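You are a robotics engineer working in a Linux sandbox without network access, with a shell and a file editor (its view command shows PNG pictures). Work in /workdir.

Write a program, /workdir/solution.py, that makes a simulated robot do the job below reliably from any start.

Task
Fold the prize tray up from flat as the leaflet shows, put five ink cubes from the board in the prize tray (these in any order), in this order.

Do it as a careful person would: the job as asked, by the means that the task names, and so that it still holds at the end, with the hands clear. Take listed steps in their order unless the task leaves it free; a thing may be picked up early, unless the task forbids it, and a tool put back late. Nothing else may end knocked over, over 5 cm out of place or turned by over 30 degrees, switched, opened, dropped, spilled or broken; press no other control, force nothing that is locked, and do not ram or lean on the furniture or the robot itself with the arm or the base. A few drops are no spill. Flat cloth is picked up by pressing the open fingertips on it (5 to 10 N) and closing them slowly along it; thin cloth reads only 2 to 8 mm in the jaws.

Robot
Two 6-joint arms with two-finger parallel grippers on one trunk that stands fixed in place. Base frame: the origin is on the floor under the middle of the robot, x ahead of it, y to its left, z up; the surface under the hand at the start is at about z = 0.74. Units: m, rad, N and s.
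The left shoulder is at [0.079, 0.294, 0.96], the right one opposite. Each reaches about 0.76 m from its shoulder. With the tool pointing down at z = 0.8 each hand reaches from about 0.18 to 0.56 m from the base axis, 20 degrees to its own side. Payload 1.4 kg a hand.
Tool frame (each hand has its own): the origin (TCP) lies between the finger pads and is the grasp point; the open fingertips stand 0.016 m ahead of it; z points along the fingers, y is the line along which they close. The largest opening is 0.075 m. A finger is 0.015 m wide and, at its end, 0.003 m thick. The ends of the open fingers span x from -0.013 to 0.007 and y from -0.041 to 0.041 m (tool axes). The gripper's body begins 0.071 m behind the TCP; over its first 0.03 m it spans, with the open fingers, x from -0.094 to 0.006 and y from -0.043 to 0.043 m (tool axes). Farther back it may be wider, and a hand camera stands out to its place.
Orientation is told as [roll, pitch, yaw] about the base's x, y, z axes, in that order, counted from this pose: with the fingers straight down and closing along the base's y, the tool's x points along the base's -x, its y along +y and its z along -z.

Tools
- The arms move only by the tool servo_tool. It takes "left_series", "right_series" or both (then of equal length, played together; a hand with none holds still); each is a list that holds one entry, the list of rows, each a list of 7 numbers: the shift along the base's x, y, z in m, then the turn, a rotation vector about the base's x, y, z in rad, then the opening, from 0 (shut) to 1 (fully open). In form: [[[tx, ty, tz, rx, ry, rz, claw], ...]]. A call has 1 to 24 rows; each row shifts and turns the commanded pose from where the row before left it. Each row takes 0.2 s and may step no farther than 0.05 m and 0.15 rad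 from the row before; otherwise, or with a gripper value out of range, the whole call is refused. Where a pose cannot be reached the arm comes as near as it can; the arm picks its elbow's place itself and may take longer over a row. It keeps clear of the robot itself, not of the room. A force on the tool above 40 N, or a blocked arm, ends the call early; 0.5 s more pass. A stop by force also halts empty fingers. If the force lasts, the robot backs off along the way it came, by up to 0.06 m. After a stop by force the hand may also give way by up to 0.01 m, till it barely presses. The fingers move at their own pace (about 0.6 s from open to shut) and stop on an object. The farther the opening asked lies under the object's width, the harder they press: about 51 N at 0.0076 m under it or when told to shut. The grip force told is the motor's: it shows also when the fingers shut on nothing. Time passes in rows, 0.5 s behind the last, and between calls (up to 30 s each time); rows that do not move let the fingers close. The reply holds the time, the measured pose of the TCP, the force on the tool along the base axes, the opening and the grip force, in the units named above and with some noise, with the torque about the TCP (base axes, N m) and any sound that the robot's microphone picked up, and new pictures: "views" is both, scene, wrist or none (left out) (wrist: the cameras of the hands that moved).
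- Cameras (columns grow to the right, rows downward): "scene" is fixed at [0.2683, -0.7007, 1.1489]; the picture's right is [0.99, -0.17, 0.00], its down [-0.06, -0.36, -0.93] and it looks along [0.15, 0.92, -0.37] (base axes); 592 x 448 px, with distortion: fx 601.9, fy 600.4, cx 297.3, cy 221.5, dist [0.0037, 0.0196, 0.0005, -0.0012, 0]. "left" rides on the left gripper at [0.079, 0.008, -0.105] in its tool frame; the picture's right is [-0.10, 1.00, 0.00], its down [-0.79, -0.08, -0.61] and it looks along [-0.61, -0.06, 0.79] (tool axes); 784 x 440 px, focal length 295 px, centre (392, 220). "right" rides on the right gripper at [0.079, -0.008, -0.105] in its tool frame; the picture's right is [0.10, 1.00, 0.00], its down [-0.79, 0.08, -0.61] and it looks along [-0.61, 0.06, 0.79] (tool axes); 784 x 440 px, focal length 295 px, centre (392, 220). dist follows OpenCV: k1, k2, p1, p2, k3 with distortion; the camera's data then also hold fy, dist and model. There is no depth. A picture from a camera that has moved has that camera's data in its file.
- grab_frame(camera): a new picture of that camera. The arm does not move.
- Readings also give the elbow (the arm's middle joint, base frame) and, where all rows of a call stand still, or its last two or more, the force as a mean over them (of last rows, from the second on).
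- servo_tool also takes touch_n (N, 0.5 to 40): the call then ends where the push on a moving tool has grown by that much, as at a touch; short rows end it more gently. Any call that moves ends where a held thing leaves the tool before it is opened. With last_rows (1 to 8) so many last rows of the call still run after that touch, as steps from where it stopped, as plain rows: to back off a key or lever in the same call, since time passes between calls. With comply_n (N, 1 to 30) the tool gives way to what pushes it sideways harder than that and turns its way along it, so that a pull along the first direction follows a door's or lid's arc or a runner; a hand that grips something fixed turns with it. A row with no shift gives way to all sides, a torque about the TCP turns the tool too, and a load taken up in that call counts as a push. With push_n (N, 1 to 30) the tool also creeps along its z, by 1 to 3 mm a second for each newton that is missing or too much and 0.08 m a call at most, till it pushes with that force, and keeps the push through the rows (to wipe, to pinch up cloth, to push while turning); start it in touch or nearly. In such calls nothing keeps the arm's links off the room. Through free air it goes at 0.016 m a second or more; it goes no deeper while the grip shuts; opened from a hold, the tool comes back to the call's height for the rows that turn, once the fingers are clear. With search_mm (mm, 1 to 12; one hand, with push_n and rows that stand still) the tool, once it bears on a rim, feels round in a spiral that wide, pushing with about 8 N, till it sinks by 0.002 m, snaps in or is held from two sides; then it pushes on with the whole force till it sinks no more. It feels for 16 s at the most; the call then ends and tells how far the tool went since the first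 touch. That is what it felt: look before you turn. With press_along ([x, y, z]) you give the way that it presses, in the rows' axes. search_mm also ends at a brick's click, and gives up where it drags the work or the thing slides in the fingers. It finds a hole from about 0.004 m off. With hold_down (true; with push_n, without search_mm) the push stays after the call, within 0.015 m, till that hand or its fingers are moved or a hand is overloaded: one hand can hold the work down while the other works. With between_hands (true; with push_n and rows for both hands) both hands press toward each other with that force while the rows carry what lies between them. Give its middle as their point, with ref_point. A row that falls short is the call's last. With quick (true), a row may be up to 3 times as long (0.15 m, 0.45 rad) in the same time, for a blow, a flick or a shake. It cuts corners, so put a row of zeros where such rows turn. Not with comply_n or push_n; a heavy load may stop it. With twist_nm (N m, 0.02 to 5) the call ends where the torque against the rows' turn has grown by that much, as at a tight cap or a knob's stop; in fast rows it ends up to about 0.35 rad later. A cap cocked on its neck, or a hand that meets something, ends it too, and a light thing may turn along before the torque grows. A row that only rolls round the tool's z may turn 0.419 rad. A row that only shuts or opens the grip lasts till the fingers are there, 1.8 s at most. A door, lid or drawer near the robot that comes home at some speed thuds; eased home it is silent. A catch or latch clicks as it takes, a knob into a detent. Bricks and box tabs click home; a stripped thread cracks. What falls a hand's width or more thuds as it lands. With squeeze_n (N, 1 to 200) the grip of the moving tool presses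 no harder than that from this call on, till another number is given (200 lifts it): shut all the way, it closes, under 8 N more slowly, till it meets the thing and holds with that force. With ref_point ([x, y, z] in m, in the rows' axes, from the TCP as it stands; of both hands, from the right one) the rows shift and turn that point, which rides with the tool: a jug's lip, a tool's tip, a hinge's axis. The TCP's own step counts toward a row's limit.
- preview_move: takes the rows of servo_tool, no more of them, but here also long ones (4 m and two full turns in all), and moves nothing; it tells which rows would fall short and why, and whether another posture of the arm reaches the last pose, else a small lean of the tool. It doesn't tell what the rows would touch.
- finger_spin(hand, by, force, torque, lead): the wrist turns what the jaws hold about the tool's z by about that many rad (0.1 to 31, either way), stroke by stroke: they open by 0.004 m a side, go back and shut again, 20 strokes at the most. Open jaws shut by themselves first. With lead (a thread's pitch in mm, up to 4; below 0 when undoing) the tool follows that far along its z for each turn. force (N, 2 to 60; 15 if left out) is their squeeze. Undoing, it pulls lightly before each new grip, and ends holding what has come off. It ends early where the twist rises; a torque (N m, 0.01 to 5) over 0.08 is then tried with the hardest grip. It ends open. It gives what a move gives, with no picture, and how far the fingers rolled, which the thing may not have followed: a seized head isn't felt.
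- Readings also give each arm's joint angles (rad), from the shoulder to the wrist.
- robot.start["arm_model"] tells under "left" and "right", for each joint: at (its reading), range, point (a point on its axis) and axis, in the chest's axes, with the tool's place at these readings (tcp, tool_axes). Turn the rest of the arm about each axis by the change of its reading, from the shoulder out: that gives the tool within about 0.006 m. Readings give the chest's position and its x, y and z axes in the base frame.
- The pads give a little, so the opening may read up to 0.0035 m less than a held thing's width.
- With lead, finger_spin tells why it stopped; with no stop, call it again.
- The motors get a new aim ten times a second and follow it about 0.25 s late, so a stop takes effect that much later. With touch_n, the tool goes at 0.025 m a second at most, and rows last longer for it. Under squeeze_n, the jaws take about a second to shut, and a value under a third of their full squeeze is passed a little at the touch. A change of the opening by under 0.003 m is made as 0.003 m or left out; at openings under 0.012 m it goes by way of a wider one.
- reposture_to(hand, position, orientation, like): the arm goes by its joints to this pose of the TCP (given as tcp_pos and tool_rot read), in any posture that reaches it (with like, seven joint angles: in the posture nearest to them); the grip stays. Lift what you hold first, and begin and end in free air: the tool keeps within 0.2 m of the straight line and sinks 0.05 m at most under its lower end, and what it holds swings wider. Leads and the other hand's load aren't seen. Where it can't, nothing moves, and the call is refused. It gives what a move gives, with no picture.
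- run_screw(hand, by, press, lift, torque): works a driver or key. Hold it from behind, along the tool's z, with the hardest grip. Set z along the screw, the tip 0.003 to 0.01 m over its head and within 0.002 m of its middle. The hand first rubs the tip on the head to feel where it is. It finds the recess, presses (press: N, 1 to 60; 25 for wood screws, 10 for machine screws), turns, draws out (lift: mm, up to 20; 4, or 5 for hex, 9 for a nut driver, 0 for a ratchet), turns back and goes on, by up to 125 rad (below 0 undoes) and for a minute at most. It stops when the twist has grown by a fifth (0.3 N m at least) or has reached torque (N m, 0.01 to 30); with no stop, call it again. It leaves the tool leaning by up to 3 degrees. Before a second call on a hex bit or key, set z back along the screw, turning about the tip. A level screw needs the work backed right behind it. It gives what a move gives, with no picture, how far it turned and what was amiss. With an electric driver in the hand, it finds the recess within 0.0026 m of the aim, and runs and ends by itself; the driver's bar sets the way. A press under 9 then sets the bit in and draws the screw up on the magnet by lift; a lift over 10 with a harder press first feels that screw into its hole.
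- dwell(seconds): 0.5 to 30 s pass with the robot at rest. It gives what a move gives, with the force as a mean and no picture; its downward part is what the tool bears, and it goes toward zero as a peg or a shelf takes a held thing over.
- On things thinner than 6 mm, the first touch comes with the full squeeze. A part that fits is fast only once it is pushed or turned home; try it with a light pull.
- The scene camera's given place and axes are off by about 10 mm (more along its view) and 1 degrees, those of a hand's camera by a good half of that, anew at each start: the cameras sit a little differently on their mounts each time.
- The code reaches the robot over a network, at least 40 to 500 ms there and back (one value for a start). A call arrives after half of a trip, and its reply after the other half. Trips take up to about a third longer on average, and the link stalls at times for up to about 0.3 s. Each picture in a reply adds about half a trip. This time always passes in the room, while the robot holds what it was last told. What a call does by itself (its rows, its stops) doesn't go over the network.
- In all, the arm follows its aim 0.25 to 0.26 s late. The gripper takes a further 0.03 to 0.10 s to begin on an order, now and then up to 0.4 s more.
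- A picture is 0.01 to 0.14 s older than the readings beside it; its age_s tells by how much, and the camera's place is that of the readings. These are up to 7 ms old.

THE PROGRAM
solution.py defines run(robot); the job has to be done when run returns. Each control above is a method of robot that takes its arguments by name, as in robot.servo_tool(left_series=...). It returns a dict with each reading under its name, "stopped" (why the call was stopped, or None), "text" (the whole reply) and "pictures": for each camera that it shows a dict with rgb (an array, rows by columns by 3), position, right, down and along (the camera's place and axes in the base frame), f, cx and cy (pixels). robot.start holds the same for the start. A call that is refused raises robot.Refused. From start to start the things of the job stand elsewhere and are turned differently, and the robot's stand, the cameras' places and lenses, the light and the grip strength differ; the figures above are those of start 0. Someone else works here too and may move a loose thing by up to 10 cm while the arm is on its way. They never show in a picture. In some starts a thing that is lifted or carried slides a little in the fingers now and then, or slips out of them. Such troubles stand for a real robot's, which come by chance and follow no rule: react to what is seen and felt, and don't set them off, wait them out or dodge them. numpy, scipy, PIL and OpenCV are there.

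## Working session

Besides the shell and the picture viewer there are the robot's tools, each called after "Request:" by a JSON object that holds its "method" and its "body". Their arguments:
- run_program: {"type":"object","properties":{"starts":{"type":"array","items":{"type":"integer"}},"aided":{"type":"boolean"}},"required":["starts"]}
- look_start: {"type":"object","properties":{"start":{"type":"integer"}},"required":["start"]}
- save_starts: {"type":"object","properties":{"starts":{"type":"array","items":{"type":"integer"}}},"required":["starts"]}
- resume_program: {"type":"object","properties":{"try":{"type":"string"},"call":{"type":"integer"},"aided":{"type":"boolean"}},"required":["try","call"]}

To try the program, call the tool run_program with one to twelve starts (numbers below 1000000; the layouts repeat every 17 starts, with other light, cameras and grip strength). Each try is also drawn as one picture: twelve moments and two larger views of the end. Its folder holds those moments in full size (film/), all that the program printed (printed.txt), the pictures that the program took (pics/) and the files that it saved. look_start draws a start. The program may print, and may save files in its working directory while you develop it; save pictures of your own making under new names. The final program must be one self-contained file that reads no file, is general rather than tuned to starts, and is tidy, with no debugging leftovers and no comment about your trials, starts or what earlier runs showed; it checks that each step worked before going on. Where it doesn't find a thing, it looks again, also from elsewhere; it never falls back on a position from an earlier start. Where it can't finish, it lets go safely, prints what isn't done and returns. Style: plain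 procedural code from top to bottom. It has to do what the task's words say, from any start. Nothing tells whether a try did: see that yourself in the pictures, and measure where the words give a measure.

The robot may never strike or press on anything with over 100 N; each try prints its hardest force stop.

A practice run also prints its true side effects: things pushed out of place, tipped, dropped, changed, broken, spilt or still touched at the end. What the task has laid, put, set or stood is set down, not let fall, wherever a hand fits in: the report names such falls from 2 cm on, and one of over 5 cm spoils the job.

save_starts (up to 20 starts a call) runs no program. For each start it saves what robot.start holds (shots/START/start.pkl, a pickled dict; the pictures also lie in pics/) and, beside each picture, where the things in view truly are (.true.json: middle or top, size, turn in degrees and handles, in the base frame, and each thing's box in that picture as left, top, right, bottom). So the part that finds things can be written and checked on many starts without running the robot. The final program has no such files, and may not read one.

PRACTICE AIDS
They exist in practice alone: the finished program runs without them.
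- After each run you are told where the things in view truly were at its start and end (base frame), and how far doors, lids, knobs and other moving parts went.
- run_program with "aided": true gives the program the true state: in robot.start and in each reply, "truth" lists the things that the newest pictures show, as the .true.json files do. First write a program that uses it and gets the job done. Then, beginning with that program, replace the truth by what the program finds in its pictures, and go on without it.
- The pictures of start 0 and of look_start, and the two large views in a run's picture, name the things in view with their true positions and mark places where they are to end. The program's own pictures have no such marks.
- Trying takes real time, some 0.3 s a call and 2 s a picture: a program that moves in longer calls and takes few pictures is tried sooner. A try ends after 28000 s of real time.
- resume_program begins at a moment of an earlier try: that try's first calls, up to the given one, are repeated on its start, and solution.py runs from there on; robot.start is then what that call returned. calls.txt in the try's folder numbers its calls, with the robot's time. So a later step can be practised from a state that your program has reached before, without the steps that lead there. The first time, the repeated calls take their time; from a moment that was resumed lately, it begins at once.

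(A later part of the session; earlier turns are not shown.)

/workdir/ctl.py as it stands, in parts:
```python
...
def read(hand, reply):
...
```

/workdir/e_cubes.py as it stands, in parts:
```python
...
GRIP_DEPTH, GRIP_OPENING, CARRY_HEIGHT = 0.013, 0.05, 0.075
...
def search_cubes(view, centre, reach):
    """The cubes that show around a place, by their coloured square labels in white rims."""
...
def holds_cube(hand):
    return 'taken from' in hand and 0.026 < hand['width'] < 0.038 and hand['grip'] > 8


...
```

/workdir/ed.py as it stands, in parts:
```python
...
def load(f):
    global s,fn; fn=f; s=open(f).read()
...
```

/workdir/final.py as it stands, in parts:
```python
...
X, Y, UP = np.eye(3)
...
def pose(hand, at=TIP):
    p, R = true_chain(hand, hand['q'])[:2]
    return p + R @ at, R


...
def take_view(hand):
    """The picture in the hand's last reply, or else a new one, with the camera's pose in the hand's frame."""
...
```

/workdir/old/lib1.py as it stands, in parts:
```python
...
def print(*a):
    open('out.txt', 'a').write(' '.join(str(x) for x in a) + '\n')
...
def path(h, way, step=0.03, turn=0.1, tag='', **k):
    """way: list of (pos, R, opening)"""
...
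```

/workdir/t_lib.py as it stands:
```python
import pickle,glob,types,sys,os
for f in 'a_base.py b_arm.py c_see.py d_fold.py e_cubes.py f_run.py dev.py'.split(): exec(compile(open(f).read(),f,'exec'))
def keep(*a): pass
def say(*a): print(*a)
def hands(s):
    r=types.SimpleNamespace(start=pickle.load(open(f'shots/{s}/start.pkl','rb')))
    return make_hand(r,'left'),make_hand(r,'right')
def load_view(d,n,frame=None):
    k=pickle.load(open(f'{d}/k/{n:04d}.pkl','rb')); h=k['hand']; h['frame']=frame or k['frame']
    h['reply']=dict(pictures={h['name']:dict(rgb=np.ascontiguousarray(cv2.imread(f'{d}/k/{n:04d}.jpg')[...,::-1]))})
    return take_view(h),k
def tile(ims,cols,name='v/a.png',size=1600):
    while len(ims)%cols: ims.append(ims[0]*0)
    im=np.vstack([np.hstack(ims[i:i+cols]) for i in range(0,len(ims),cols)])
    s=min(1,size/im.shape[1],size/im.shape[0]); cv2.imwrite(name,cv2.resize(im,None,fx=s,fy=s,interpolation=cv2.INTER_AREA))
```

View /workdir/v/a.png

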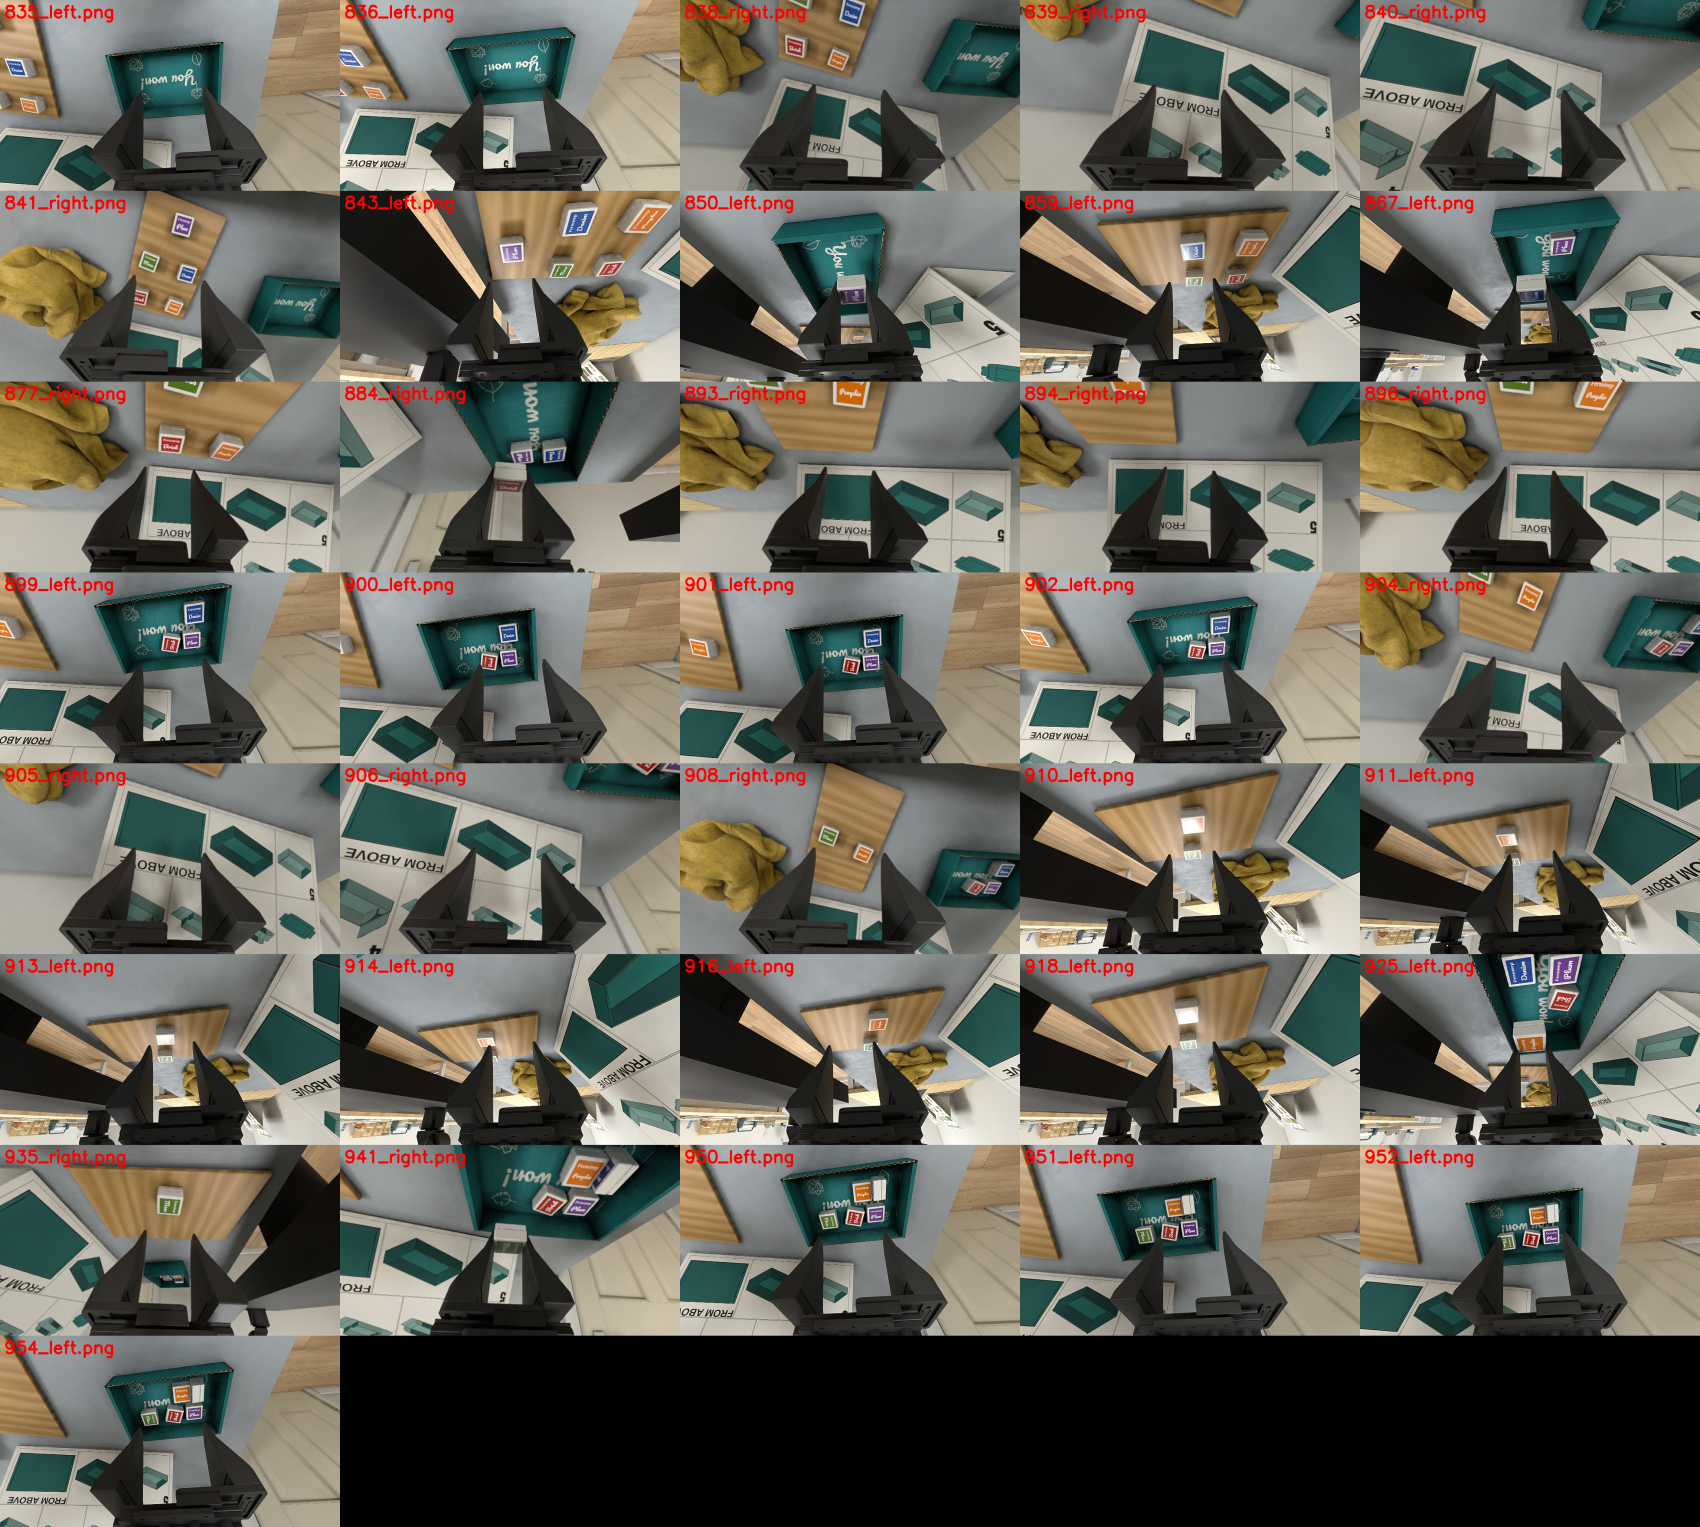

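```bash
cd /workdir && python3 - <<'EOF'
import cv2,numpy as np
d='runs/082_start122/pics/'
ims=[]
for f in ['859_left','867_left','916_left','918_left','925_left','950_left']:
    im=cv2.imread(d+f+'.png'); cv2.putText(im,f,(10,40),0,1.3,(0,0,255),3); ims.append(im)
cv2.imwrite('v/a.png',np.vstack([np.hstack(ims[i:i+2]) for i in range(0,6,2)]))
EOF
sed -n '/^def search_cubes/,/^def find_cubes/p' final.py; grep -n "GRIP_DEPTH =\|SLOTS =\|CARRY_HEIGHT" final.py | head -5; sed -n '/ink cubes$/,/^def search_cubes/p' final.py | tail -n 90; cat runs/082_start122/pics/918_left.json
```

```text
def search_cubes(view, centre, reach):
    """The cubes that show around a place, by their coloured square labels in white rims."""
    cell = 0.001
    steps = np.arange(-reach, reach, cell)
    grid = plane(centre[0] + steps, centre[1] + steps, centre[2])
    pixels = project(view, grid)
    rgb = sample(view['rgb'], pixels) + 10
    red, green, blue = np.moveaxis(rgb, 2, 0)
    colour = (1 - rgb.min(2) / rgb.max(2)) * (sample(view['clear'], pixels) > 0.99)
    teal = (red < 0.75 * green) & (np.abs(blue - green) < 0.25 * green)
    offsets = plane(np.arange(-23, 24) * cell, np.arange(-23, 24) * cell, 0.0)
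    yaws, scores = np.arange(-45, 45, 7.5), []
    for yaw in yaws:
        sides = []
        for k in range(4):
            out, along = np.moveaxis((offsets @ yawed(yaw + 90 * k))[..., :2], 2, 0)
            inner, rim = (np.maximum(0, 1 - np.abs(out - LABEL / 2 - at) / 0.0013) * (np.abs(along) < 0.011)
                          for at in (-0.002, 0.0017))
            sides.append(cv2.filter2D(colour * ~teal, -1, inner / inner.sum()) - cv2.filter2D(colour, -1, rim / rim.sum()))
        scores.append(np.min(sides, 0))
    score, cubes = np.max(scores, 0), []
    for i, j in np.argwhere((score > 0.07) & (score == cv2.dilate(score, np.ones((31, 31), np.uint8)))):
        cube = fit_label(view, grid[i, j], yawed(yaws[np.argmax([layer[i, j] for layer in scores])]))
        cubes += [cube] if cube else []
    return cubes


def add_new(cubes, seen):
    for cube in seen:
        if all(np.linalg.norm((cube['c'] - other['c'])[:2]) > 0.027 for other in cubes):
            cubes.append(cube)


def depth_in(points):
    """How far points that are given in the tray's frame lie inside its walls; below zero outside."""
    return (BOX[0] - np.abs(points[..., :2])).min(-1)


def to_tray(tray, points):
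    return (TABLE['c'] + points - tray['c']) @ tray['T']


def to_table(tray, cube):
    return dict(c=tray['c'] + tray['T'] @ cube['c'] - TABLE['c'], T=tray['T'] @ cube['T'])


def take_turn(hands, hand):
    """Get the other hand out of the way."""
    for other in hands:
        if other is not hand and not other['parked']:
            park(other)


def cubes_in_tray(hands, tray):
    """Look into the tray from several stands. Gives the cubes in it, in its frame."""
    hand = hands[int(tray['c'][1] < 0.08)]
    take_turn(hands, hand)
    hand['frame'], cubes = tray, []
    for x, y, pitch in ((0, 0, 0), (0.02, 0.04, -15), (0, -0.04, -15), (-0.03, 0, 5)):
        go_near(hand, tray['T'].T @ [x, y, 0.12], tray['T'].T @ leaning(X, pitch) @ DOWN, OPEN, squeeze_n=200)
        view = track(hand, tray)
        if not view:
            find_again(hand, tray)
            continue
        add_new(cubes, [cube for cube in search_cubes(view, SLOTS[0] * UP, 0.1) if depth_in(cube['c']) > 0])
        if len(cubes) == CUBES:
            break
    return cubes


def find_cubes(hands, tray, wanted):
1257:SLOTS = [np.array([x, y, CARD + CUBE_HEIGHT]) for y in (0.048, 0, -0.048) for x in (-0.024, 0.024)]
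1258:GRIP_DEPTH, GRIP_OPENING, CARRY_HEIGHT = 0.013, 0.05, 0.075
1370:        spare = min(spare, margin(hand, np.r_[top[:2], CARRY_HEIGHT], R))
1456:    return glide(hand, [(np.r_[pose(hand)[0][:2], CARRY_HEIGHT], R)], mode='free', step=0.02) and holds_cube(hand)
1469:    glide(hand, [(np.r_[pose(hand)[0][:2], CARRY_HEIGHT], R, None, 0 * UP)], step=0.015)
# ---------------------------------------------------------------- the ink cubes
# A cube is a frame on the table: 'c' is the middle of its top face.

SLOTS = [np.array([x, y, CARD + CUBE_HEIGHT]) for y in (0.048, 0, -0.048) for x in (-0.024, 0.024)]
GRIP_DEPTH, GRIP_OPENING, CARRY_HEIGHT = 0.013, 0.05, 0.075


def fit_label(view, c, T):
    """Refine a cube's pose on the edges of its label; None if they don't show."""
    corners = np.array([[1, 1, 0], [-1, 1, 0], [-1, -1, 0], [1, -1, 0], [1, 1, 0]]) * LABEL / 2
    points, directions = points_along(corners[::-1], 0.002, 0.002)
    image = view['rgb'].min(2)

    def label(x):
        return seen_from(view, c + x[:3], about(UP, x[3]) @ T)

    x = np.zeros(4)
    for reach in (4, 2, 2):
        pixels, across = normals(label(x), points, directions)
        edges, rise = find_edges(image, pixels, across, reach)
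        good = (rise > 0.08 * sample(image, edges + across)) & (sample(view['clear'], edges) > 0.99)
        x, misfits, _ = solve(lambda x: 3 * ((project(label(x), points) - edges) * across).sum(1)[good],
                              x, np.zeros(4), np.array([0.02, 0.02, 0.007, 0.2]), 1.5)
    return dict(c=c + x[:3], T=about(UP, x[3]) @ T) if np.sum(np.abs(misfits) < 2.5) > 0.55 * len(points) else None


def search_cubes(view, centre, reach):
{"position": [0.3998, -0.0303, 0.9083], "right": [0.8806, -0.4724, 0.036], "down": [-0.2711, -0.4402, 0.8561], "along": [-0.3885, -0.7637, -0.5157], "f": 295.4, "cx": 392.0, "cy": 220.0, "age_s": 0.033}
```

View /workdir/v/a.png

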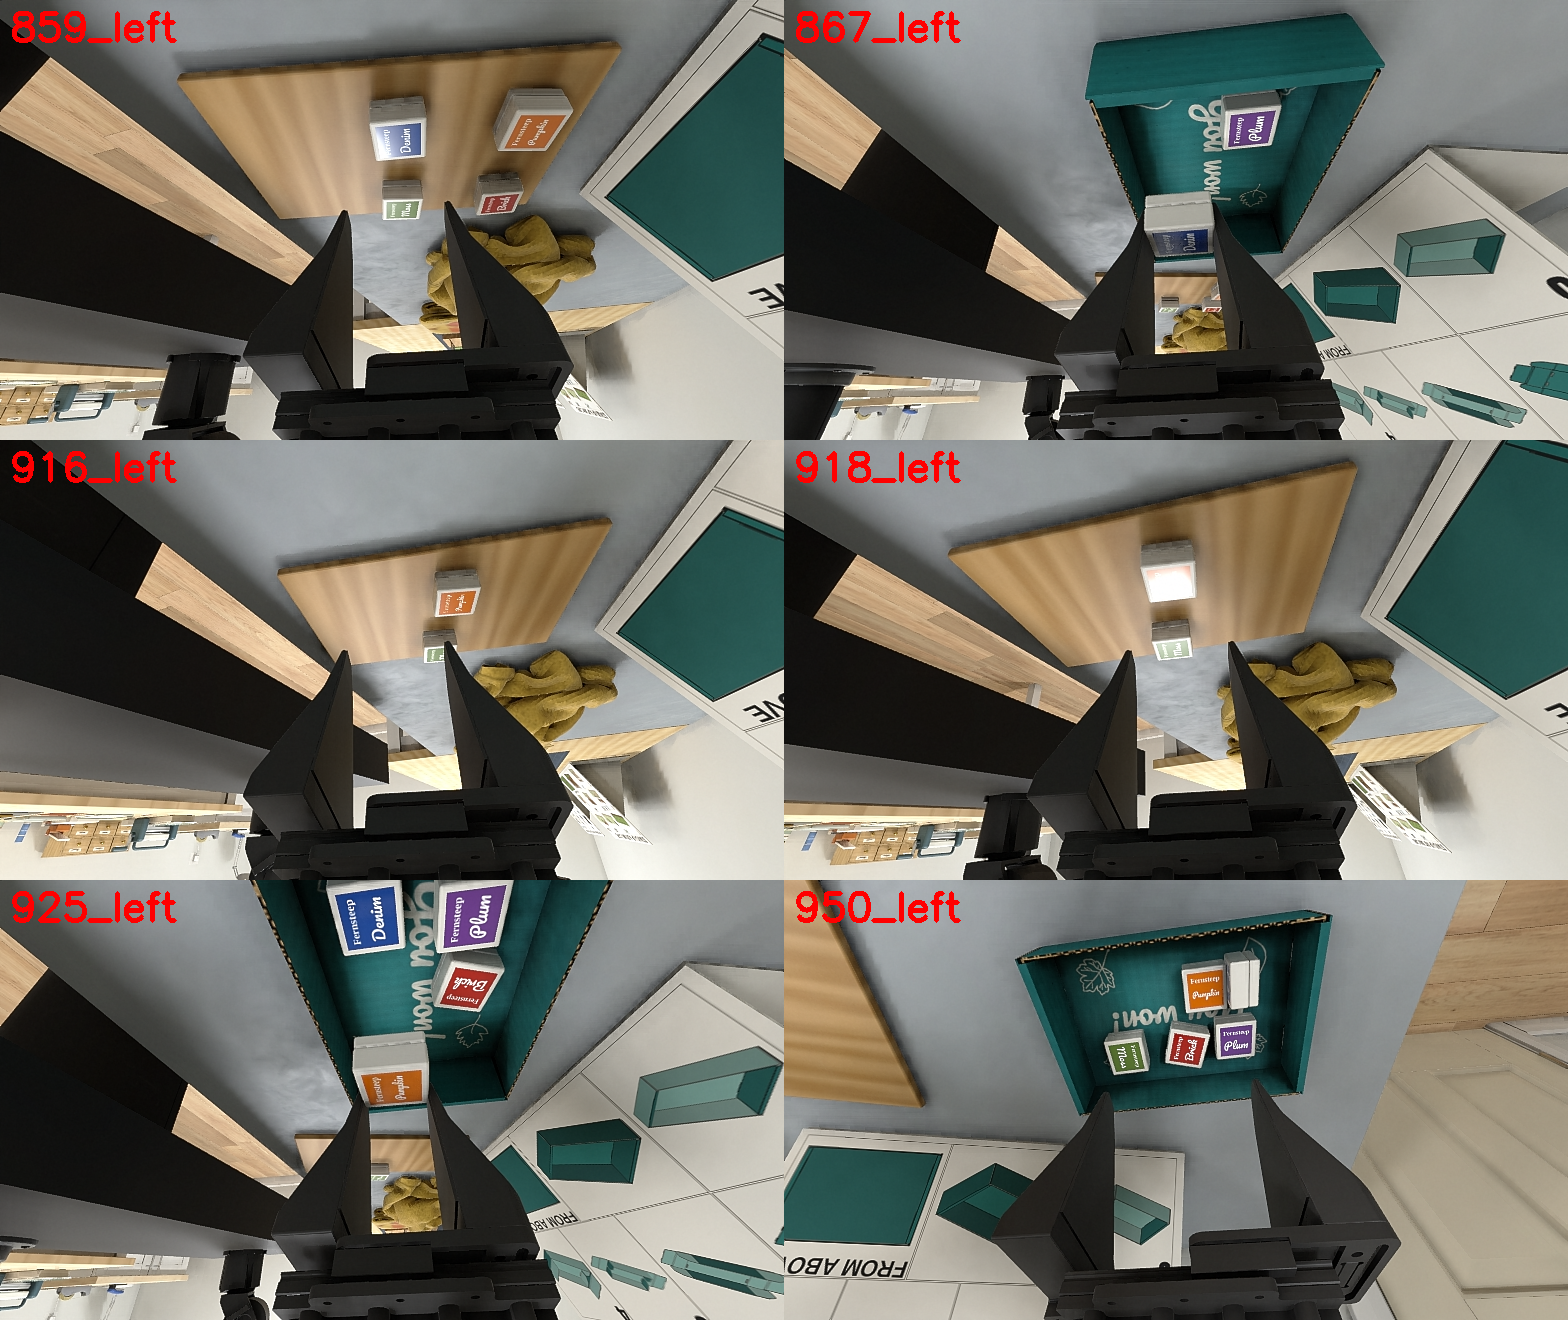

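```bash
cd /workdir && sed -n '/^def find_mount/,/^def [a-z_]*(/p' final.py | head -60; sed -n '/^def take_view/,/^def sample/p' final.py; sed -n '/^def pose/,/^def glide/p' final.py | head -60; sed -n '/^def track/,/^def find_again/p' final.py; ls runs | tail -n 30; ls -d runs/*/k | tail -n 30
```

```text
def find_mount(hand, picture):
    """Place and axes of a hand's camera in the tool frame, from the outline of the fingers."""
    s = hand['sign']
    axes = np.array([[-0.0976 * s, 0.9952, 0], [-0.7871, -0.0772 * s, -0.612], [-0.609, -0.0597 * s, 0.7909]]).T
    view = dict(eye=np.array([0.079, 0.008 * s, -0.105]), axes=nearest_rotation(axes), f=picture['f'],
                centre=np.array([picture['cx'], picture['cy']]) - 0.5)
    points, directions = [], []
    for s in (-1, 1):
        corners = (FINGER + Y * hand['width'] / 2) * [1, s, 1]
        for a, b, n in zip(corners[:-1], corners[1:], (12, 3, 2, 6, 12)):
            trim = 0.2 if n < 7 else 0.05
            points += [a + (b - a) * (trim + (1 - 2 * trim) * (i + 0.5) / n) for i in range(n)]
            directions += [(b - a) * s] * n
    points, directions = np.array(points), np.array(directions)
    image = np.log(cv2.GaussianBlur(picture['rgb'].max(2).astype(np.float32), (0, 0), 0.7) + 15)
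    x = np.zeros(6)
    for reach in (28, 15, 8, 5, 3, 2, 2):
        pixels, across = normals(shifted(view, x), points, directions)
        edges, rise = find_edges(image, pixels, across, reach)
        x = solve(lambda x: 2 * ((project(shifted(view, x), points) - edges) * across).sum(1)[rise > 0.2],
                  x, np.zeros(6), np.array([0.0045] * 3 + [0.006] * 3), max(1, reach / 2))[0]
    return shifted(view, x)


def take_view(hand):
def take_view(hand):
    """The picture in the hand's last reply, or else a new one, with the camera's pose in the hand's frame."""
    if hand['name'] not in hand['reply'].get('pictures', {}):
        hand['reply'] = hand['robot'].grab_frame(camera=hand['name'])
    rgb = cv2.GaussianBlur(hand['reply']['pictures'][hand['name']]['rgb'].astype(np.float32), (0, 0), 0.7)
    clear = np.zeros(rgb.shape[:2], np.float32)
    clear[3:-3, 3:-3] = 1
    body = np.array([[x, y, z] for x in (-0.096, 0.012) for y in (-0.068, 0.068) for z in (-0.066, -0.075)])
    finger = np.vstack([FINGER, np.array([[-96, 0, -70], [-50, 12, -40], [-96, 20, -70], [8, 0, -60], [10, 24, -60]]) / 1000])
    held = [np.array(list(itertools.product((-0.021, 0.021), (-0.017, 0.017), (-0.005, 0.028))))] * int(holds_cube(hand))
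    for part in [body] + [(finger + Y * hand['width'] / 2) * [1, s, 1] for s in (-1, 1)] + held:
        hull = cv2.convexHull(project(hand['mount'], part).round().astype(np.int32))
        cv2.fillConvexPoly(clear, hull, 0)
        cv2.polylines(clear, [hull], True, 0, 9)
    p, R = pose(hand, hand['mount']['eye'])
    red, green, blue = np.moveaxis(rgb, 2, 0)
    view = dict(hand['mount'], eye=p, axes=R @ hand['mount']['axes'], q=hand['q'].copy(), rgb=rgb, clear=clear,
                teal=(np.minimum(green, 1.1 * blue) - red) / (green + red + 20))
    return view


def plane(xs, ys, z):
    """A level grid of points; rows go along x, columns along y."""
    return np.stack(np.broadcast_arrays(xs[:, None], ys[None, :], z), -1)


# ---------------------------------------------------------------- finding the blank, and learning the arms' errors from it

def search_outline(view, outline, reach, yaws, cell=0.004, height=0.0, least=1.0):
    """Best fit of a teal shape near the origin of the view's frame: likeness (0 to 1), centre, axes.

    Of a shape with a height only the rim counts, as things may stand in it. 'least' is the share that should be in view.
    """
    half, slack = int(np.linalg.norm(outline, axis=1).max() / cell) + 5, int(reach / cell)
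    steps = np.arange(-half - slack, half + slack + 1) * cell
    pixels = project(view, np.array([plane(steps, steps, z) for z in (0.0, height)]))
    teal = sample(view['teal'], pixels)
    votes = np.select([teal > 0.16, teal > -0.13], [1, -1], 0)  # wood tells nothing: the board may lie on the card
    evidence = (votes * sample(view['clear'], pixels)).min(0).astype(np.float32)
    centres = plane(steps[half:-half], steps[half:-half], 0.0)
    best, square = (-np.inf, None, None), np.ones((9, 9), np.uint8)
    for yaw in yaws:
        shape = np.zeros((2 * half + 1,) * 2, np.uint8)
        corners = outline @ yawed(yaw)[:2, :2].T / cell + half
        cv2.fillPoly(shape, [(corners[:, ::-1] * 16).round().astype(np.int32)], 1, shift=4)
        kernel = 2 * shape.astype(np.float32) - cv2.dilate(shape, square) - (height > 0) * cv2.erode(shape, square)
        seen = cv2.matchTemplate(np.abs(evidence), np.abs(kernel), cv2.TM_CCORR)
        score = cv2.matchTemplate(evidence, kernel, cv2.TM_CCORR) / np.maximum(seen, least * np.abs(kernel).sum())
        if score.max() > best[0]:
            best = score.max(), centres[np.unravel_index(np.argmax(score), score.shape)], yawed(yaw)
    return best


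def fit_blank(view):
    """The camera's pose over the flat blank, refined on its outline, with its covariance and how many points are fitting."""
    corners = np.c_[np.vstack([OUTLINE, OUTLINE[:1]]), np.full(len(OUTLINE) + 1, 0.0015)]
    points, directions = points_along(corners[::-1], 0.004, 0.001)
    x = np.zeros(6)
    for reach in (24, 14, 8, 5, 3, 2, 2):
        pixels, across = normals(shifted(view, x), points, directions)
        edges, rise = find_edges(view['teal'], pixels, across, reach)
        inside, outside = (sample(view['teal'], edges + k * across) for k in (3, -3))
        good = (rise > 0.07) & (inside > 0.15) & (np.abs(outside) < 0.13) & (sample(view['clear'], edges) > 0.99)
        x, misfits, covariance = solve(lambda x: 2 * ((project(shifted(view, x), points) - edges) * across).sum(1)[good],
                                       x, np.zeros(6), np.array([0.03] * 3 + [0.1] * 3), max(1, reach / 2))
    covariance = covariance + np.diag([0.0006] * 3 + [0.003] * 3) ** 2
    return dict(shifted(view, x), covariance=covariance, fitting=np.sum(np.abs(misfits) < 2))


def locate_camera(view):
    """The best fit to the flat blank from several first guesses."""
    guesses = [seen_from(view, height * UP, np.eye(3)) for height in (-0.016, 0, 0.016)]
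    guesses = [seen_from(guess, *search_outline(guess, OUTLINE, 0.12, range(-21, 22, 3))[1:]) for guess in guesses]
    guesses = [view] + [seen_from(guess, along * Y, np.eye(3)) for guess in guesses for along in (-0.02, 0, 0.02)]
    return max((fit_blank(guess) for guess in guesses), key=lambda fit: fit['fitting'])


def fit_errors(hand, tray, views, tray_spread):
    """The arm's errors and the blank's place that best explain the camera poses that were seen."""
    weights = [np.linalg.inv(np.linalg.cholesky(view['covariance'])) for view in views]

    def frame(x):
        return dict(c=tray['c'] + [x[-3], x[-2], 0], T=about(UP, x[-1]) @ tray['T'])

    def misfit(x):
        poses = [true_chain(hand, view['q'], x[:-3], frame(x))[:2] for view in views]
        return np.concatenate([weight @ np.r_[p + R @ hand['mount']['eye'] - view['eye'],
                                              rotation_vector(R @ hand['mount']['axes'] @ view['axes'].T)]
                               for (p, R), view, weight in zip(poses, views, weights)])

    x, misfits, _ = solve(misfit, np.r_[hand['errors'], 0, 0, 0], np.r_[ERROR_MEAN, 0, 0, 0],
                          np.r_[ERROR_SPREAD, np.array([1, 1, 5]) * tray_spread], 2.5)
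    return dict(errors=x[:-3], frame=frame(x), views=list(views), misfit=np.sqrt(np.mean(misfits ** 2)))


def learn_errors(hand, tray, views, tray_spread):
    """Set the arm's errors and the blank's place by the views, less one if they disagree. Gives those that were used."""
    fit = fit_errors(hand, tray, views, tray_spread)
    if fit['misfit'] > 1.5 and len(views) > 1:
        fit = min((fit_errors(hand, tray, rest, tray_spread) for rest in itertools.combinations(views, len(views) - 1)),
                  key=lambda fit: fit['misfit'])
    hand['errors'] = fit['errors']
    tray.update(fit['frame'])
    return fit['views']


def find_blank(hand, tray):
    """Look for the flat blank, from where the hand is and then from elsewhere."""
    hand['frame'] = dict(TABLE, c=TABLE['c'] + 0.42 * X + 0.1 * Y)
    for spot in (None, (-0.02, 0.1), (0.03, 0.0), (-0.02, 0.25), (-0.06, -0.1), (-0.1, 0.1)):
        if spot:
            go_near(hand, np.r_[spot, 0.22], leaning(X, 10) @ DOWN, OPEN)
        likeness, c, T = search_outline(take_view(hand), OUTLINE, 0.4, range(-90, 90, 4))
        if likeness > 0.55:
            tray.update(c=hand['frame']['c'] + c, T=T)
            return
    raise ValueError('the flat blank is not to be seen')


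def sight_blank(hand, tray, stands, tray_spread):
    """Look at the blank from several stands (x, y, height, yaw, pitch, roll). Gives the views."""
    views = []
    hand['errors'] = ERROR_MEAN.copy()
    for x, y, height, yaw, pitch, roll in stands:
        hand['frame'] = TABLE
        if not go_near(hand, np.r_[tray['c'][:2] + [x, y], height], yawed(yaw) @ leaning(X, pitch) @ leaning(Y, roll) @ DOWN, 0.0):
            continue
        hand['frame'] = tray
        view = locate_camera(take_view(hand))
        if view['fitting'] >= 70:
            views = learn_errors(hand, tray, views + [view], tray_spread)
    if len(views) < 4 or fit_errors(hand, tray, views, tray_spread)['misfit'] > 2:
        raise ValueError('the views of the flat blank do not agree')
    park(hand)
    return views


def learn_print(tray, views):
    """Note the card's colour and the print on the tray's floor, by which the tray is followed from here on."""
    pixels = [project(view, plane(np.arange(-58, 59) / 1000, np.arange(-86, 87) / 1000, CARD)) for view in views]
    clear = np.array([sample(view['clear'], at) for view, at in zip(views, pixels)]) > 0.99
    teal = np.array([sample(view['teal'], at) for view, at in zip(views, pixels)])
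    tray['teal'] = np.median(teal[clear])
    tray['print'] = ((strokes(teal, 15) * clear).sum(0) / np.maximum(clear.sum(0), 1)).astype(np.float32)


def strokes(teal, size):
    """Thin pale lines on teal."""
    if teal.ndim > 2:
        return np.array([strokes(layer, size) for layer in teal])
    return cv2.morphologyEx(teal, cv2.MORPH_BLACKHAT, np.ones((size, size), np.uint8))


def learn_table(tray, views):
    """Map how far each place lies inside the free part of the table; below zero off it or under another thing."""
    grid = plane(np.arange(0.1, 0.8, 0.005), np.arange(-0.4, 0.7, 0.005), TABLE['c'][2])
    local = (grid - tray['c']) @ tray['T']
    outline = OUTLINE.astype(np.float32)
    beyond = np.array([[-cv2.pointPolygonTest(outline, (float(x), float(y)), True) for x, y, _ in row] for row in local])
    votes = np.zeros(beyond.shape)
    for view in views:
        pixels = project(view, local)
        seen = sample(view['clear'], pixels) > 0.99
        shade = np.log(sample(view['rgb'], pixels) + 10)
        shade -= np.median(shade[seen & (beyond > 0.005) & (beyond < 0.025)], 0)
        alike = (np.ptp(shade, axis=2) < 0.085) & (shade[..., 1] > -0.7) & (shade[..., 1] < 0.35)
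        votes += seen * np.where(alike, 1, -1) / np.linalg.norm(local - view['eye'], axis=2) ** 2
    free = cv2.morphologyEx(((votes > 0) | (beyond < 0.002)).astype(np.uint8), cv2.MORPH_CLOSE, np.ones((3, 3), np.uint8))
    labels = cv2.connectedComponents(cv2.morphologyEx(free, cv2.MORPH_OPEN, np.ones((9, 9), np.uint8)))[1]
    free = (labels == labels.flat[np.argmin(beyond)]).astype(np.uint8)
    tray['room'] = 0.005 * (cv2.distanceTransform(free, cv2.DIST_L2, 3) - cv2.distanceTransform(1 - free, cv2.DIST_L2, 3))


def room_at(tray, points):
    return sample(tray['room'], (points[..., 1::-1] - [-0.4, 0.1]) / 0.005)


def is_covered(views, side):
    """Whether the wooden board lies on a long wall or its ears."""
    edge = points_along(np.array([[69, 149], [87, 149], [99, 127], [102, 0]]) / 1000, 0.004)[0]
    points = np.c_[np.vstack([edge * [side, -1], edge * [side, 1]]), np.full(2 * len(edge), CARD)]
    votes = 0
    for view in views:
        pixels = project(view, points)
        votes = votes + sample(view['clear'], pixels) * np.where(sample(view['teal'], pixels) < -0.1, 1, -1)
    return np.sum(votes > 0) > 2


def survey(left, right):
    """Find the flat blank and learn both arms' errors, the print and the free table from it."""
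    tray = dict(wall={-1: 0, 1: 0}, ear={(side, end): 0 for side in (-1, 1) for end in (-1, 1)}, end={-1: (0, 0), 1: (0, 0)},
                swept=set(), doubled={-1: False, 1: False}, clicks={-1: 0, 1: 0}, tries=0, setbacks=collections.Counter(),
                filling=False, filled=[])
    park(right)
    find_blank(left, tray)
    views = sight_blank(left, tray, [(0, 0, 0.17, 0, -5, 0), (-0.03, 0, 0.07, 0, 10, 20), (-0.03, 0.02, 0.07, -30, 0, -25),
                                     (0, 0.06, 0.07, -90, 0, 0), (-0.02, 0.11, 0.06, -90, 25, 20), (0.02, -0.03, 0.07, -80, -15, -25),
                                     (-0.02, -0.04, 0.07, 60, 0, 0), (-0.06, 0, 0.15, -20, -10, 0)], 0.1)
    learn_print(tray, views)
    learn_table(tray, views)
    tray['covered'] = {side: tray['c'] for side in (-1, 1) if is_covered(views, side)}
    sight_blank(right, tray, [(-0.04, -0.12, 0.12, 45, 10, 0), (-0.03, -0.09, 0.07, 90, 25, 0), (-0.06, -0.1, 0.07, 10, 10, 30),
                              (-0.02, -0.11, 0.07, 70, 10, -20), (-0.04, -0.04, 0.07, 60, 30, 0), (-0.05, -0.2, 0.1, 0, 0, 0),
                              (0, -0.22, 0.09, 90, 25, 15)], 1e-5)
    left['frame'] = tray
    view = go_near(left, 0.14 * UP, tray['T'].T @ DOWN, OPEN) and track(left, tray)
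    if not view or view['moved'] > 0.012:
        raise ValueError('the flat blank has been moved')
    return tray


# ---------------------------------------------------------------- following the tray and its flaps

def match_print(view, tray, cell, reach, yaws):
    """Best fit of the floor's print near the origin of the view's frame: likeness (0 to 1), shift, turn."""
    half, slack = int(0.105 / cell), int(reach / cell)
    steps = np.arange(-half - slack, half + slack + 1) * cell
    pixels = project(view, plane(steps, steps, CARD))
    clear = (sample(view['clear'], pixels) > 0.99).astype(np.float32)
    teal = sample(cv2.GaussianBlur(view['teal'], (0, 0), 500 * cell), pixels)
    seen = strokes(np.where(clear > 0, teal, 0).astype(np.float32), int(0.015 / cell) | 1) * clear
    known = cv2.GaussianBlur(tray['print'], (0, 0), 400 * cell)
    grid = plane(steps[slack:-slack], steps[slack:-slack], 0.0)
    scores = []
    for yaw in yaws:
        at = (grid @ yawed(yaw))[..., 1::-1] * 1000 + [86, 58]
        inside = sample(np.ones_like(known), at)
        pattern = sample(known, at) - inside * known.mean()
        power = np.maximum(cv2.matchTemplate(seen ** 2, inside, cv2.TM_CCORR), 0.3 * np.sum(pattern ** 2))
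        scores.append(cv2.matchTemplate(seen, pattern, cv2.TM_CCORR) / np.sqrt(power * np.sum(pattern ** 2)))
    scores = np.pad(scores, 1, mode='reflect')
    peak = np.array(np.unravel_index(np.argmax(scores[1:-1, 1:-1, 1:-1]), np.array(scores.shape) - 2)) + 1
    top = scores[tuple(peak)]
    low, high = (np.array([scores[tuple(peak + s * step)] for step in np.eye(3, dtype=int)]) for s in (-1, 1))
< truncated lines 260-1068 >
...< grip[2] + 0.005:
        glide(hand, [(None, None, 0.0), (), ()], squeeze_n=35)
    if not holds_cube(hand):
        glide(hand, [(None, None, GRIP_OPENING), (), ()], squeeze_n=200)
    return glide(hand, [(np.r_[pose(hand)[0][:2], CARRY_HEIGHT], R)], mode='free', step=0.02) and holds_cube(hand)


def set_down(hand, top, R):
    """Lower the held cube until it stands with its top at a place, and let it go. False if it meets something on the way."""
    grip = top - GRIP_DEPTH * UP
    if not (place(hand, grip + 0.045 * UP, R) and place(hand, grip + 0.006 * UP, R, step=0.012)):
        return False
    stands = holds_cube(hand) and pose(hand)[0][2] < grip[2] + 0.014
    if stands:
        glide(hand, [(grip, None, None, -4 * UP), ()], step=0.005)
        glide(hand, [(*pose(hand), None, -1 * UP), ()])
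        glide(hand, [(None, None, 0.042), (), ()])
    glide(hand, [(np.r_[pose(hand)[0][:2], CARRY_HEIGHT], R, None, 0 * UP)], step=0.015)
    return stands


def put_in(hand, tray, slot, direction, lean):
    """Carry the held cube over a slot, make sure of the tray's place and set the cube down there."""
    hand['frame'], R = tray, leaning(direction, lean) @ facing(direction)
    for _ in range(4):
        if ease(hand, tray, slot, direction, lean) < -0.04:
            break
        travel(hand, np.r_[slot[:2], CARRY_HEIGHT], R, height=CARRY_HEIGHT, views='wrist')
        if not holds_cube(hand):
            break
        view = track(hand, tray)
        if not view:
            find_again(hand, tray)
        elif view['moved'] < 0.012 and set_down(hand, slot, R):
            tray['filled'].append(slot)
            return True
    return False


def bring_nearer(hands, tray):
    """Slide the tray toward where both hands reach into it, as far as the table is free."""
    way = np.linspace(tray['c'], [0.37, 0.1, TABLE['c'][2]], 9)
    clear = room_at(tray, way[:, None] + np.c_[BOX, np.zeros(4)] @ tray['T'].T).min(1) > 0.005
    take_turn(hands, hands[0])
    hands[0]['frame'] = tray
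    carry(hands[0], tray, way[np.flatnonzero(np.r_[True, clear[1:]])[-1]], 0)


def put_back(hand):
    """Return a cube that is still held to where it was taken from."""
    hand['frame'] = TABLE
    for _ in range(3):
        if holds_cube(hand):
            top, R = hand['taken from']
            travel(hand, np.r_[top[:2], CARRY_HEIGHT], R, height=CARRY_HEIGHT)
            set_down(hand, top, R)


def move_cube(hands, tray, plan):
    """Bring a cube to its slot. False if that went amiss."""
    hand, cube, lean = plan['hand'], plan['cube'], plan['lean']
    take_turn(hands, hand)
    if not pick_up(hand, cube, plan['to_pick'], lean):
        setbacks = [manner('pick', hand, plan['to_pick'])]
    elif not put_in(hand, tray, plan['slot'], plan['to_put'], lean):
        setbacks = [manner('put', hand, plan['to_put']), tuple(plan['slot'])]
    else:
        return True
    tray['setbacks'].update(setbacks)
    put_back(hand)
    return False


def reseat(hands, tray, inside):
    """If more cubes lie in the tray than were set down there, one has fallen in: take it up and set it down. True if so."""
    filled = tray['filled']
    if len(inside) <= len(filled):
        return False
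    *others, fallen = sorted(inside, key=lambda cube: min((np.linalg.norm(cube['c'] - slot) for slot in filled), default=0))
    if not any(move_cube(hands, tray, plan) for plan in plan_transfers(hands, tray, [to_table(tray, fallen)], others)):
        filled.append(fallen['c'])
    return True


def fill_tray(hands, tray):
    tray['filling'] = True
    for attempt in range(7):
        inside = cubes_in_tray(hands, tray)
        if reseat(hands, tray, inside):
            continue
        if len(inside) >= CUBES:
            return
        loose = find_cubes(hands, tray, CUBES - len(inside))
        if not loose:
            break
        plans = plan_transfers(hands, tray, loose, inside)
        if len(plans) < min(len(loose), CUBES - len(inside)) and attempt % 2 == 0:
            bring_nearer(hands, tray)
            continue
        for plan in plans:
            if not move_cube(hands, tray, plan):
                break
    raise ValueError('only %d ink cubes are seen in the tray' % len(inside))


# ---------------------------------------------------------------- the job

def clear_hands(hands):
    """Set a held cube down, let go of everything else and move both hands out of the way."""
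    for hand, release in zip(hands, (withdraw, release_floor)):
        for step in (put_back, release, park):
            try:
                if not hand['parked']:
                    step(hand)
            except (ValueError, hand['robot'].Refused) as trouble:
                print('The %s hand has trouble getting clear: %s.' % (hand['name'], trouble))


def persist(hands, step, *arguments):
    """Try a step several times, with the hands taken away in between; each step goes on from what it then sees."""
    for tries_left in range(7, -1, -1):
        try:
            return step(*arguments)
        except (ValueError, hands[0]['robot'].Refused) as trouble:
            if not tries_left:
                raise
            print('Trying again, as %s.' % trouble)
            clear_hands(hands)


def run(robot):
    hands = left, right = make_hand(robot, 'left'), make_hand(robot, 'right')
    undone = 'The tray is not folded and the ink cubes are not in it'
    try:
        tray = persist(hands, survey, left, right)
        persist(hands, raise_long_walls, left, tray)
        first = left_end(tray)
        for end in (first, -first):
            persist(hands, fold_end, left, right, tray, end)
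        undone = 'The tray is folded, but not all of the ink cubes are in it'
        persist(hands, fill_tray, hands, tray)
        print('The tray is folded and latched, and the five ink cubes are in it.')
    except (ValueError, TimeoutError, robot.Refused) as trouble:
        print('%s: %s.' % (undone, trouble))
    clear_hands(hands)
def pose(hand, at=TIP):
    p, R = true_chain(hand, hand['q'])[:2]
    return p + R @ at, R


def plan_rows(hand, way, at, step, turn, mode):
    """Rows that lead the tool's point 'at' along a way, leading the soft joints by their friction and the wanted force.

    A stage of the way is (place, axes, opening, force); what is None or left out stays as it was.
    Mode 'free' starts from where the arm is; 'follow' does too, but keeps up the load that it bears there.
    """
    q, slack, opening, push = hand['aim'], hand['slack'], hand['opening'], hand['push']
    before, bias = q + slack + hand['load'], np.zeros(6)
    if mode == 'free':
        q, push, before = hand['q'], np.zeros(3), hand['q'] + slack
    if mode == 'follow':
        q, push, bias = hand['q'], np.zeros(3), np.clip(before - hand['q'] - slack, -0.12, 0.12)
    low, high = hand['limits'].T
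    p, R = true_chain(hand, q)[:2]
    p, last = p + R @ at, chain(hand, before)
    rows, states = [], []
    for stage in way:
        p1, R1, opening1, push1 = [old if new is None else new for old, new in zip((p, R, opening, push), (*stage, *[None] * 4))]
        spin = rotation_vector(R1 @ R.T)
        n = int(max(1, np.ceil(max(np.linalg.norm(p1 - p) / step, np.linalg.norm(spin) / turn, np.linalg.norm(push1 - push) / 3))))
        for k in np.arange(1, n + 1) / n:
            point, axes = p + k * (p1 - p), rotation(k * spin) @ R
            goal, miss = inverse(hand, true_chain, point - axes @ at, axes, q)
            if miss > 0.01 or np.abs(goal - q).max() > 0.8 or (goal < low - 0.1).any() or (goal > high + 0.1).any():
                raise ValueError('the %s hand cannot reach a place that it needs' % hand['name'])
            goal = np.clip(goal, low + 0.012, high - 0.012)
            q, slack = goal, np.clip(slack + 8 * (goal - q), -STICTION, STICTION)
            width, force = opening + k * (opening1 - opening), push + k * (push1 - push)
            points, axes = true_chain(hand, q)[2:]
            load = np.cross(axes, point - points) @ force / STIFFNESS + bias
            now = chain(hand, np.clip(q + slack + load, low + 0.005, high - 0.005))
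            shift, twist = now[0] - last[0], rotation_vector(now[1] @ last[1].T)
            parts = int(max(1, np.ceil(max(np.linalg.norm(shift) / 0.048, np.linalg.norm(twist) / 0.145))))
            rows += [[float(v) for v in (*shift / parts, *twist / parts, np.clip(width / 0.075, 0, 1))]] * parts
            states += [dict(aim=q, slack=slack, load=load, opening=width, push=force)] * parts
            last = now
        p, R, opening, push = p1, R1, opening1, push1
    return rows, states


def glide(hand, way, at=TIP, step=0.03, turn=0.1, mode=None, views=None, **options):
def track(hand, tray, yaws=range(-40, 41, 4)):
    """Set the tray's place by the hand's picture. Gives the view in the tray's new frame, or None if it isn't found."""
    view = take_view(hand)
    _, shift, turn = match_print(view, tray, 0.003, 0.15, yaws)
    likeness, more, further = match_print(seen_from(view, shift, turn), tray, 0.001, 0.005, np.arange(-4, 4.1, 1))
    found = likeness > (0.45 if tray['filling'] and np.linalg.norm(shift) > 0.012 else 0.35)
    if tray['filling'] and not found:  # the cubes hide much of the print: go by the rim, or by a faint match close by
        likeness, shift, turn = search_outline(view, BOX, 0.15, range(-40, 41, 4), 0.003, WALL, 0.4)
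        _, more, further = search_outline(seen_from(view, shift, turn), BOX, 0.005, range(-3, 4), 0.001, WALL, 0.1)
        found = likeness > 0.6
        faint, *close_by = match_print(view, tray, 0.001, 0.012, np.arange(-6, 6.1, 1))
        if faint > 0.2 and np.linalg.norm(close_by[0]) < 0.008 and np.linalg.norm(shift) < 0.025:
            found, shift, turn, (more, further) = True, 0 * X, np.eye(3), close_by
    shift, turn = shift + turn @ more, turn @ further
    if not found:
        return None
    tray.update(c=tray['c'] + tray['T'] @ shift, T=tray['T'] @ turn)
    return dict(seen_from(view, shift, turn), moved=np.linalg.norm(shift) + 0.1 * np.linalg.norm(rotation_vector(turn)))


def wall_point(side, wall, up, along, ear=0.0):
    """A point of a long wall or its ear that lies so far from the wall's hinge and along it when flat."""
    beyond = np.maximum(0, np.abs(along) - EAR_HINGE)
    inward = beyond * sin(ear)
    return np.stack(np.broadcast_arrays(side * (WALL_HINGE + up * cos(wall) - inward * sin(wall)),
                                        along - np.sign(along) * beyond * (1 - cos(ear)),
                                        CARD / 2 + up * sin(wall) + inward * cos(wall)), -1)


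def end_point(end, outer, curl, across, length):
    """A point of an end flap that lies so far from its hinge when flat; curl is the bend from outer to inner wall."""
    angles = outer, outer + np.maximum(0, 0.72 * (curl - 50)), outer + curl
    parts = np.minimum(length, OUTER), np.clip(length - OUTER, 0, TOP), np.maximum(0, length - OUTER - TOP)
    return np.stack(np.broadcast_arrays(across, end * (END_HINGE + sum(part * cos(a) for part, a in zip(parts, angles))),
                                        CARD / 2 + sum(part * sin(a) for part, a in zip(parts, angles))), -1)


def evidence(views, tray, shape, edges, faces):
    """For each guess of a flap's shape: how many of its edge points show an edge, less its face points that aren't teal."""
    points, directions = (np.vstack(parts) for parts in zip(*(points_along(np.array(edge) / 1000, 0.005) for edge in edges)))
    on_edge, ahead, on_face = (shape(*flat.T) for flat in (points, points + 0.001 * directions, np.array(faces) / 1000))
    total = 0
    for view in views:
        teal = np.clip(view['teal'] / tray['teal'], 0.2, 0.9)
        pixels, across = normals(view, on_edge, ahead - on_edge)
        step = np.abs(sample(teal, pixels + 1.5 * across) - sample(teal, pixels - 1.5 * across))
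        total = total + np.sum((np.minimum(step / 0.35, 1) - 0.25) * sample(view['clear'], pixels), -1)
        pixels = project(view, on_face)
        total = total - np.sum((sample(teal, pixels) < 0.45) * sample(view['clear'], pixels), -1)
    return total


def measure_flaps(views, tray, ends):
    """Set the angles of the long walls, and of the ears and end flaps at the given ends."""
    ear_marks = [[(42.4, 96), (40, 128), (26.7, 153.3), (5, 153.3)]], [(30, 110), (28, 130), (15, 145)]
    for side in (-1, 1):
        angles = np.arange(-2, 112.0)
        score = evidence(views, tray, lambda up, along: wall_point(side, angles[:, None], up, along),
                         [[(44, -92), (44, 92)]], [(36, along) for along in range(-85, 86, 10)])
        for end in (-1, 1):
            ear = tray['ear'][side, end]
            if ear < 8:
                score += evidence(views, tray, lambda up, along: wall_point(side, angles[:, None], up, end * along, ear), *ear_marks)
        tray['wall'][side] = wall = angles[np.argmax(score)]
        for end in ends if wall > 60 else ():
            angles = np.arange(-18, 112.0 if (side, end) in tray['swept'] else 30.0)
            score = evidence(views, tray, lambda up, along: wall_point(side, wall, up, end * along, angles[:, None]), *ear_marks)
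            tray['ear'][side, end] = angles[np.argmax(score)]
    for end in ends:
        most = (100.0, 196.0) if tray['doubled'][end] else (70.0, 130.0)
        outer, curl = (grid.reshape(-1, 1) for grid in np.meshgrid(np.arange(0, most[0], 2), np.arange(-4, most[1], 2)))
        score = evidence(views, tray, lambda across, length: end_point(end, outer, curl, across, length),
                         [[(-64, 2), (-64, 44)], [(64, 2), (64, 44)], [(-61, 49), (-58, 91.7), (58, 91.7), (61, 49)]],
                         [(across, length) for across in (-50, -25, 0, 25, 50) for length in (20, 38, 56, 70, 85)])
        tray['end'][end] = outer[np.argmax(score), 0], curl[np.argmax(score), 0]


def find_again(hand, tray):
075_start99
076_start91
077_start91
078_start91
079_start91
080_start100
080_start101
080_start102
080_start103
080_start104
080_start105
080_start106
080_start107
080_start108
080_start109
080_start110
080_start111
081_start105
082_start112
082_start113
082_start114
082_start115
082_start116
082_start117
082_start118
082_start122
082_start123
082_start125
082_start126
082_start128
runs/073_start60/k
runs/073_start61/k
runs/073_start63/k
runs/073_start65/k
runs/073_start66/k
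runs/073_start67/k
runs/073_start75/k
runs/074_start69/k
runs/074_start71/k
runs/074_start74/k
runs/074_start76/k
runs/074_start77/k
runs/074_start79/k
runs/074_start81/k
runs/074_start83/k
runs/074_start84/k
runs/074_start94/k
runs/075_start85/k
runs/075_start87/k
runs/075_start88/k
runs/075_start89/k
runs/075_start90/k
runs/075_start91/k
runs/075_start92/k
runs/075_start93/k
runs/075_start95/k
runs/075_start96/k
runs/075_start97/k
runs/075_start99/k
runs/081_start105/k
```

```bash
cd /workdir && cat > t_held.py <<'EOF'
exec(open('t_lib.py').read())
def seen_in_hand(hand):
    view = take_view(hand)
    top = pose(hand)[0] + GRIP_DEPTH * UP
    seen = search_cubes(dict(view, clear=np.ones_like(view['clear'])), top, 0.04)
    return view, top, [cube['c'] - top for cube in seen], seen
ims=[]
for d in sorted(glob.glob('runs/07[45]_*'))[int(sys.argv[1])::4]:
    for f in sorted(glob.glob(d+'/k/*.pkl'))[-45:]:
        k=pickle.load(open(f,'rb')); h=k['hand']
        if not holds_cube(h): continue
        n=int(os.path.basename(f)[:4]); v,k=load_view(d,n); h=k['hand']
        view,top,offs,seen=seen_in_hand(h)
        R=pose(h)[1]; fw=np.cross(R[:,1],UP); fw/=np.linalg.norm(fw); B=np.array([fw,np.cross(UP,fw),UP])
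        print(d[5:],n,h['name'],'lean %d'%np.degrees(np.arccos(-R[2,2])),[np.round(B@o*1000,1).tolist() for o in offs])
        if not offs: cv2.imwrite(f'v/miss_{d[5:]}_{n}.png',view['rgb'][100:340,270:510,::-1])
EOF
rm -f v/miss_*; for i in 0 1 2 3; do python3 t_held.py $i > v/held$i.txt 2>&1 & done; wait; cat v/held?.txt | awk '{$1=substr($1,10); print}' | cut -c1-70 | column -c 200; ls v/miss_* | wc -l
```

```text
20bash: column: command not found
```

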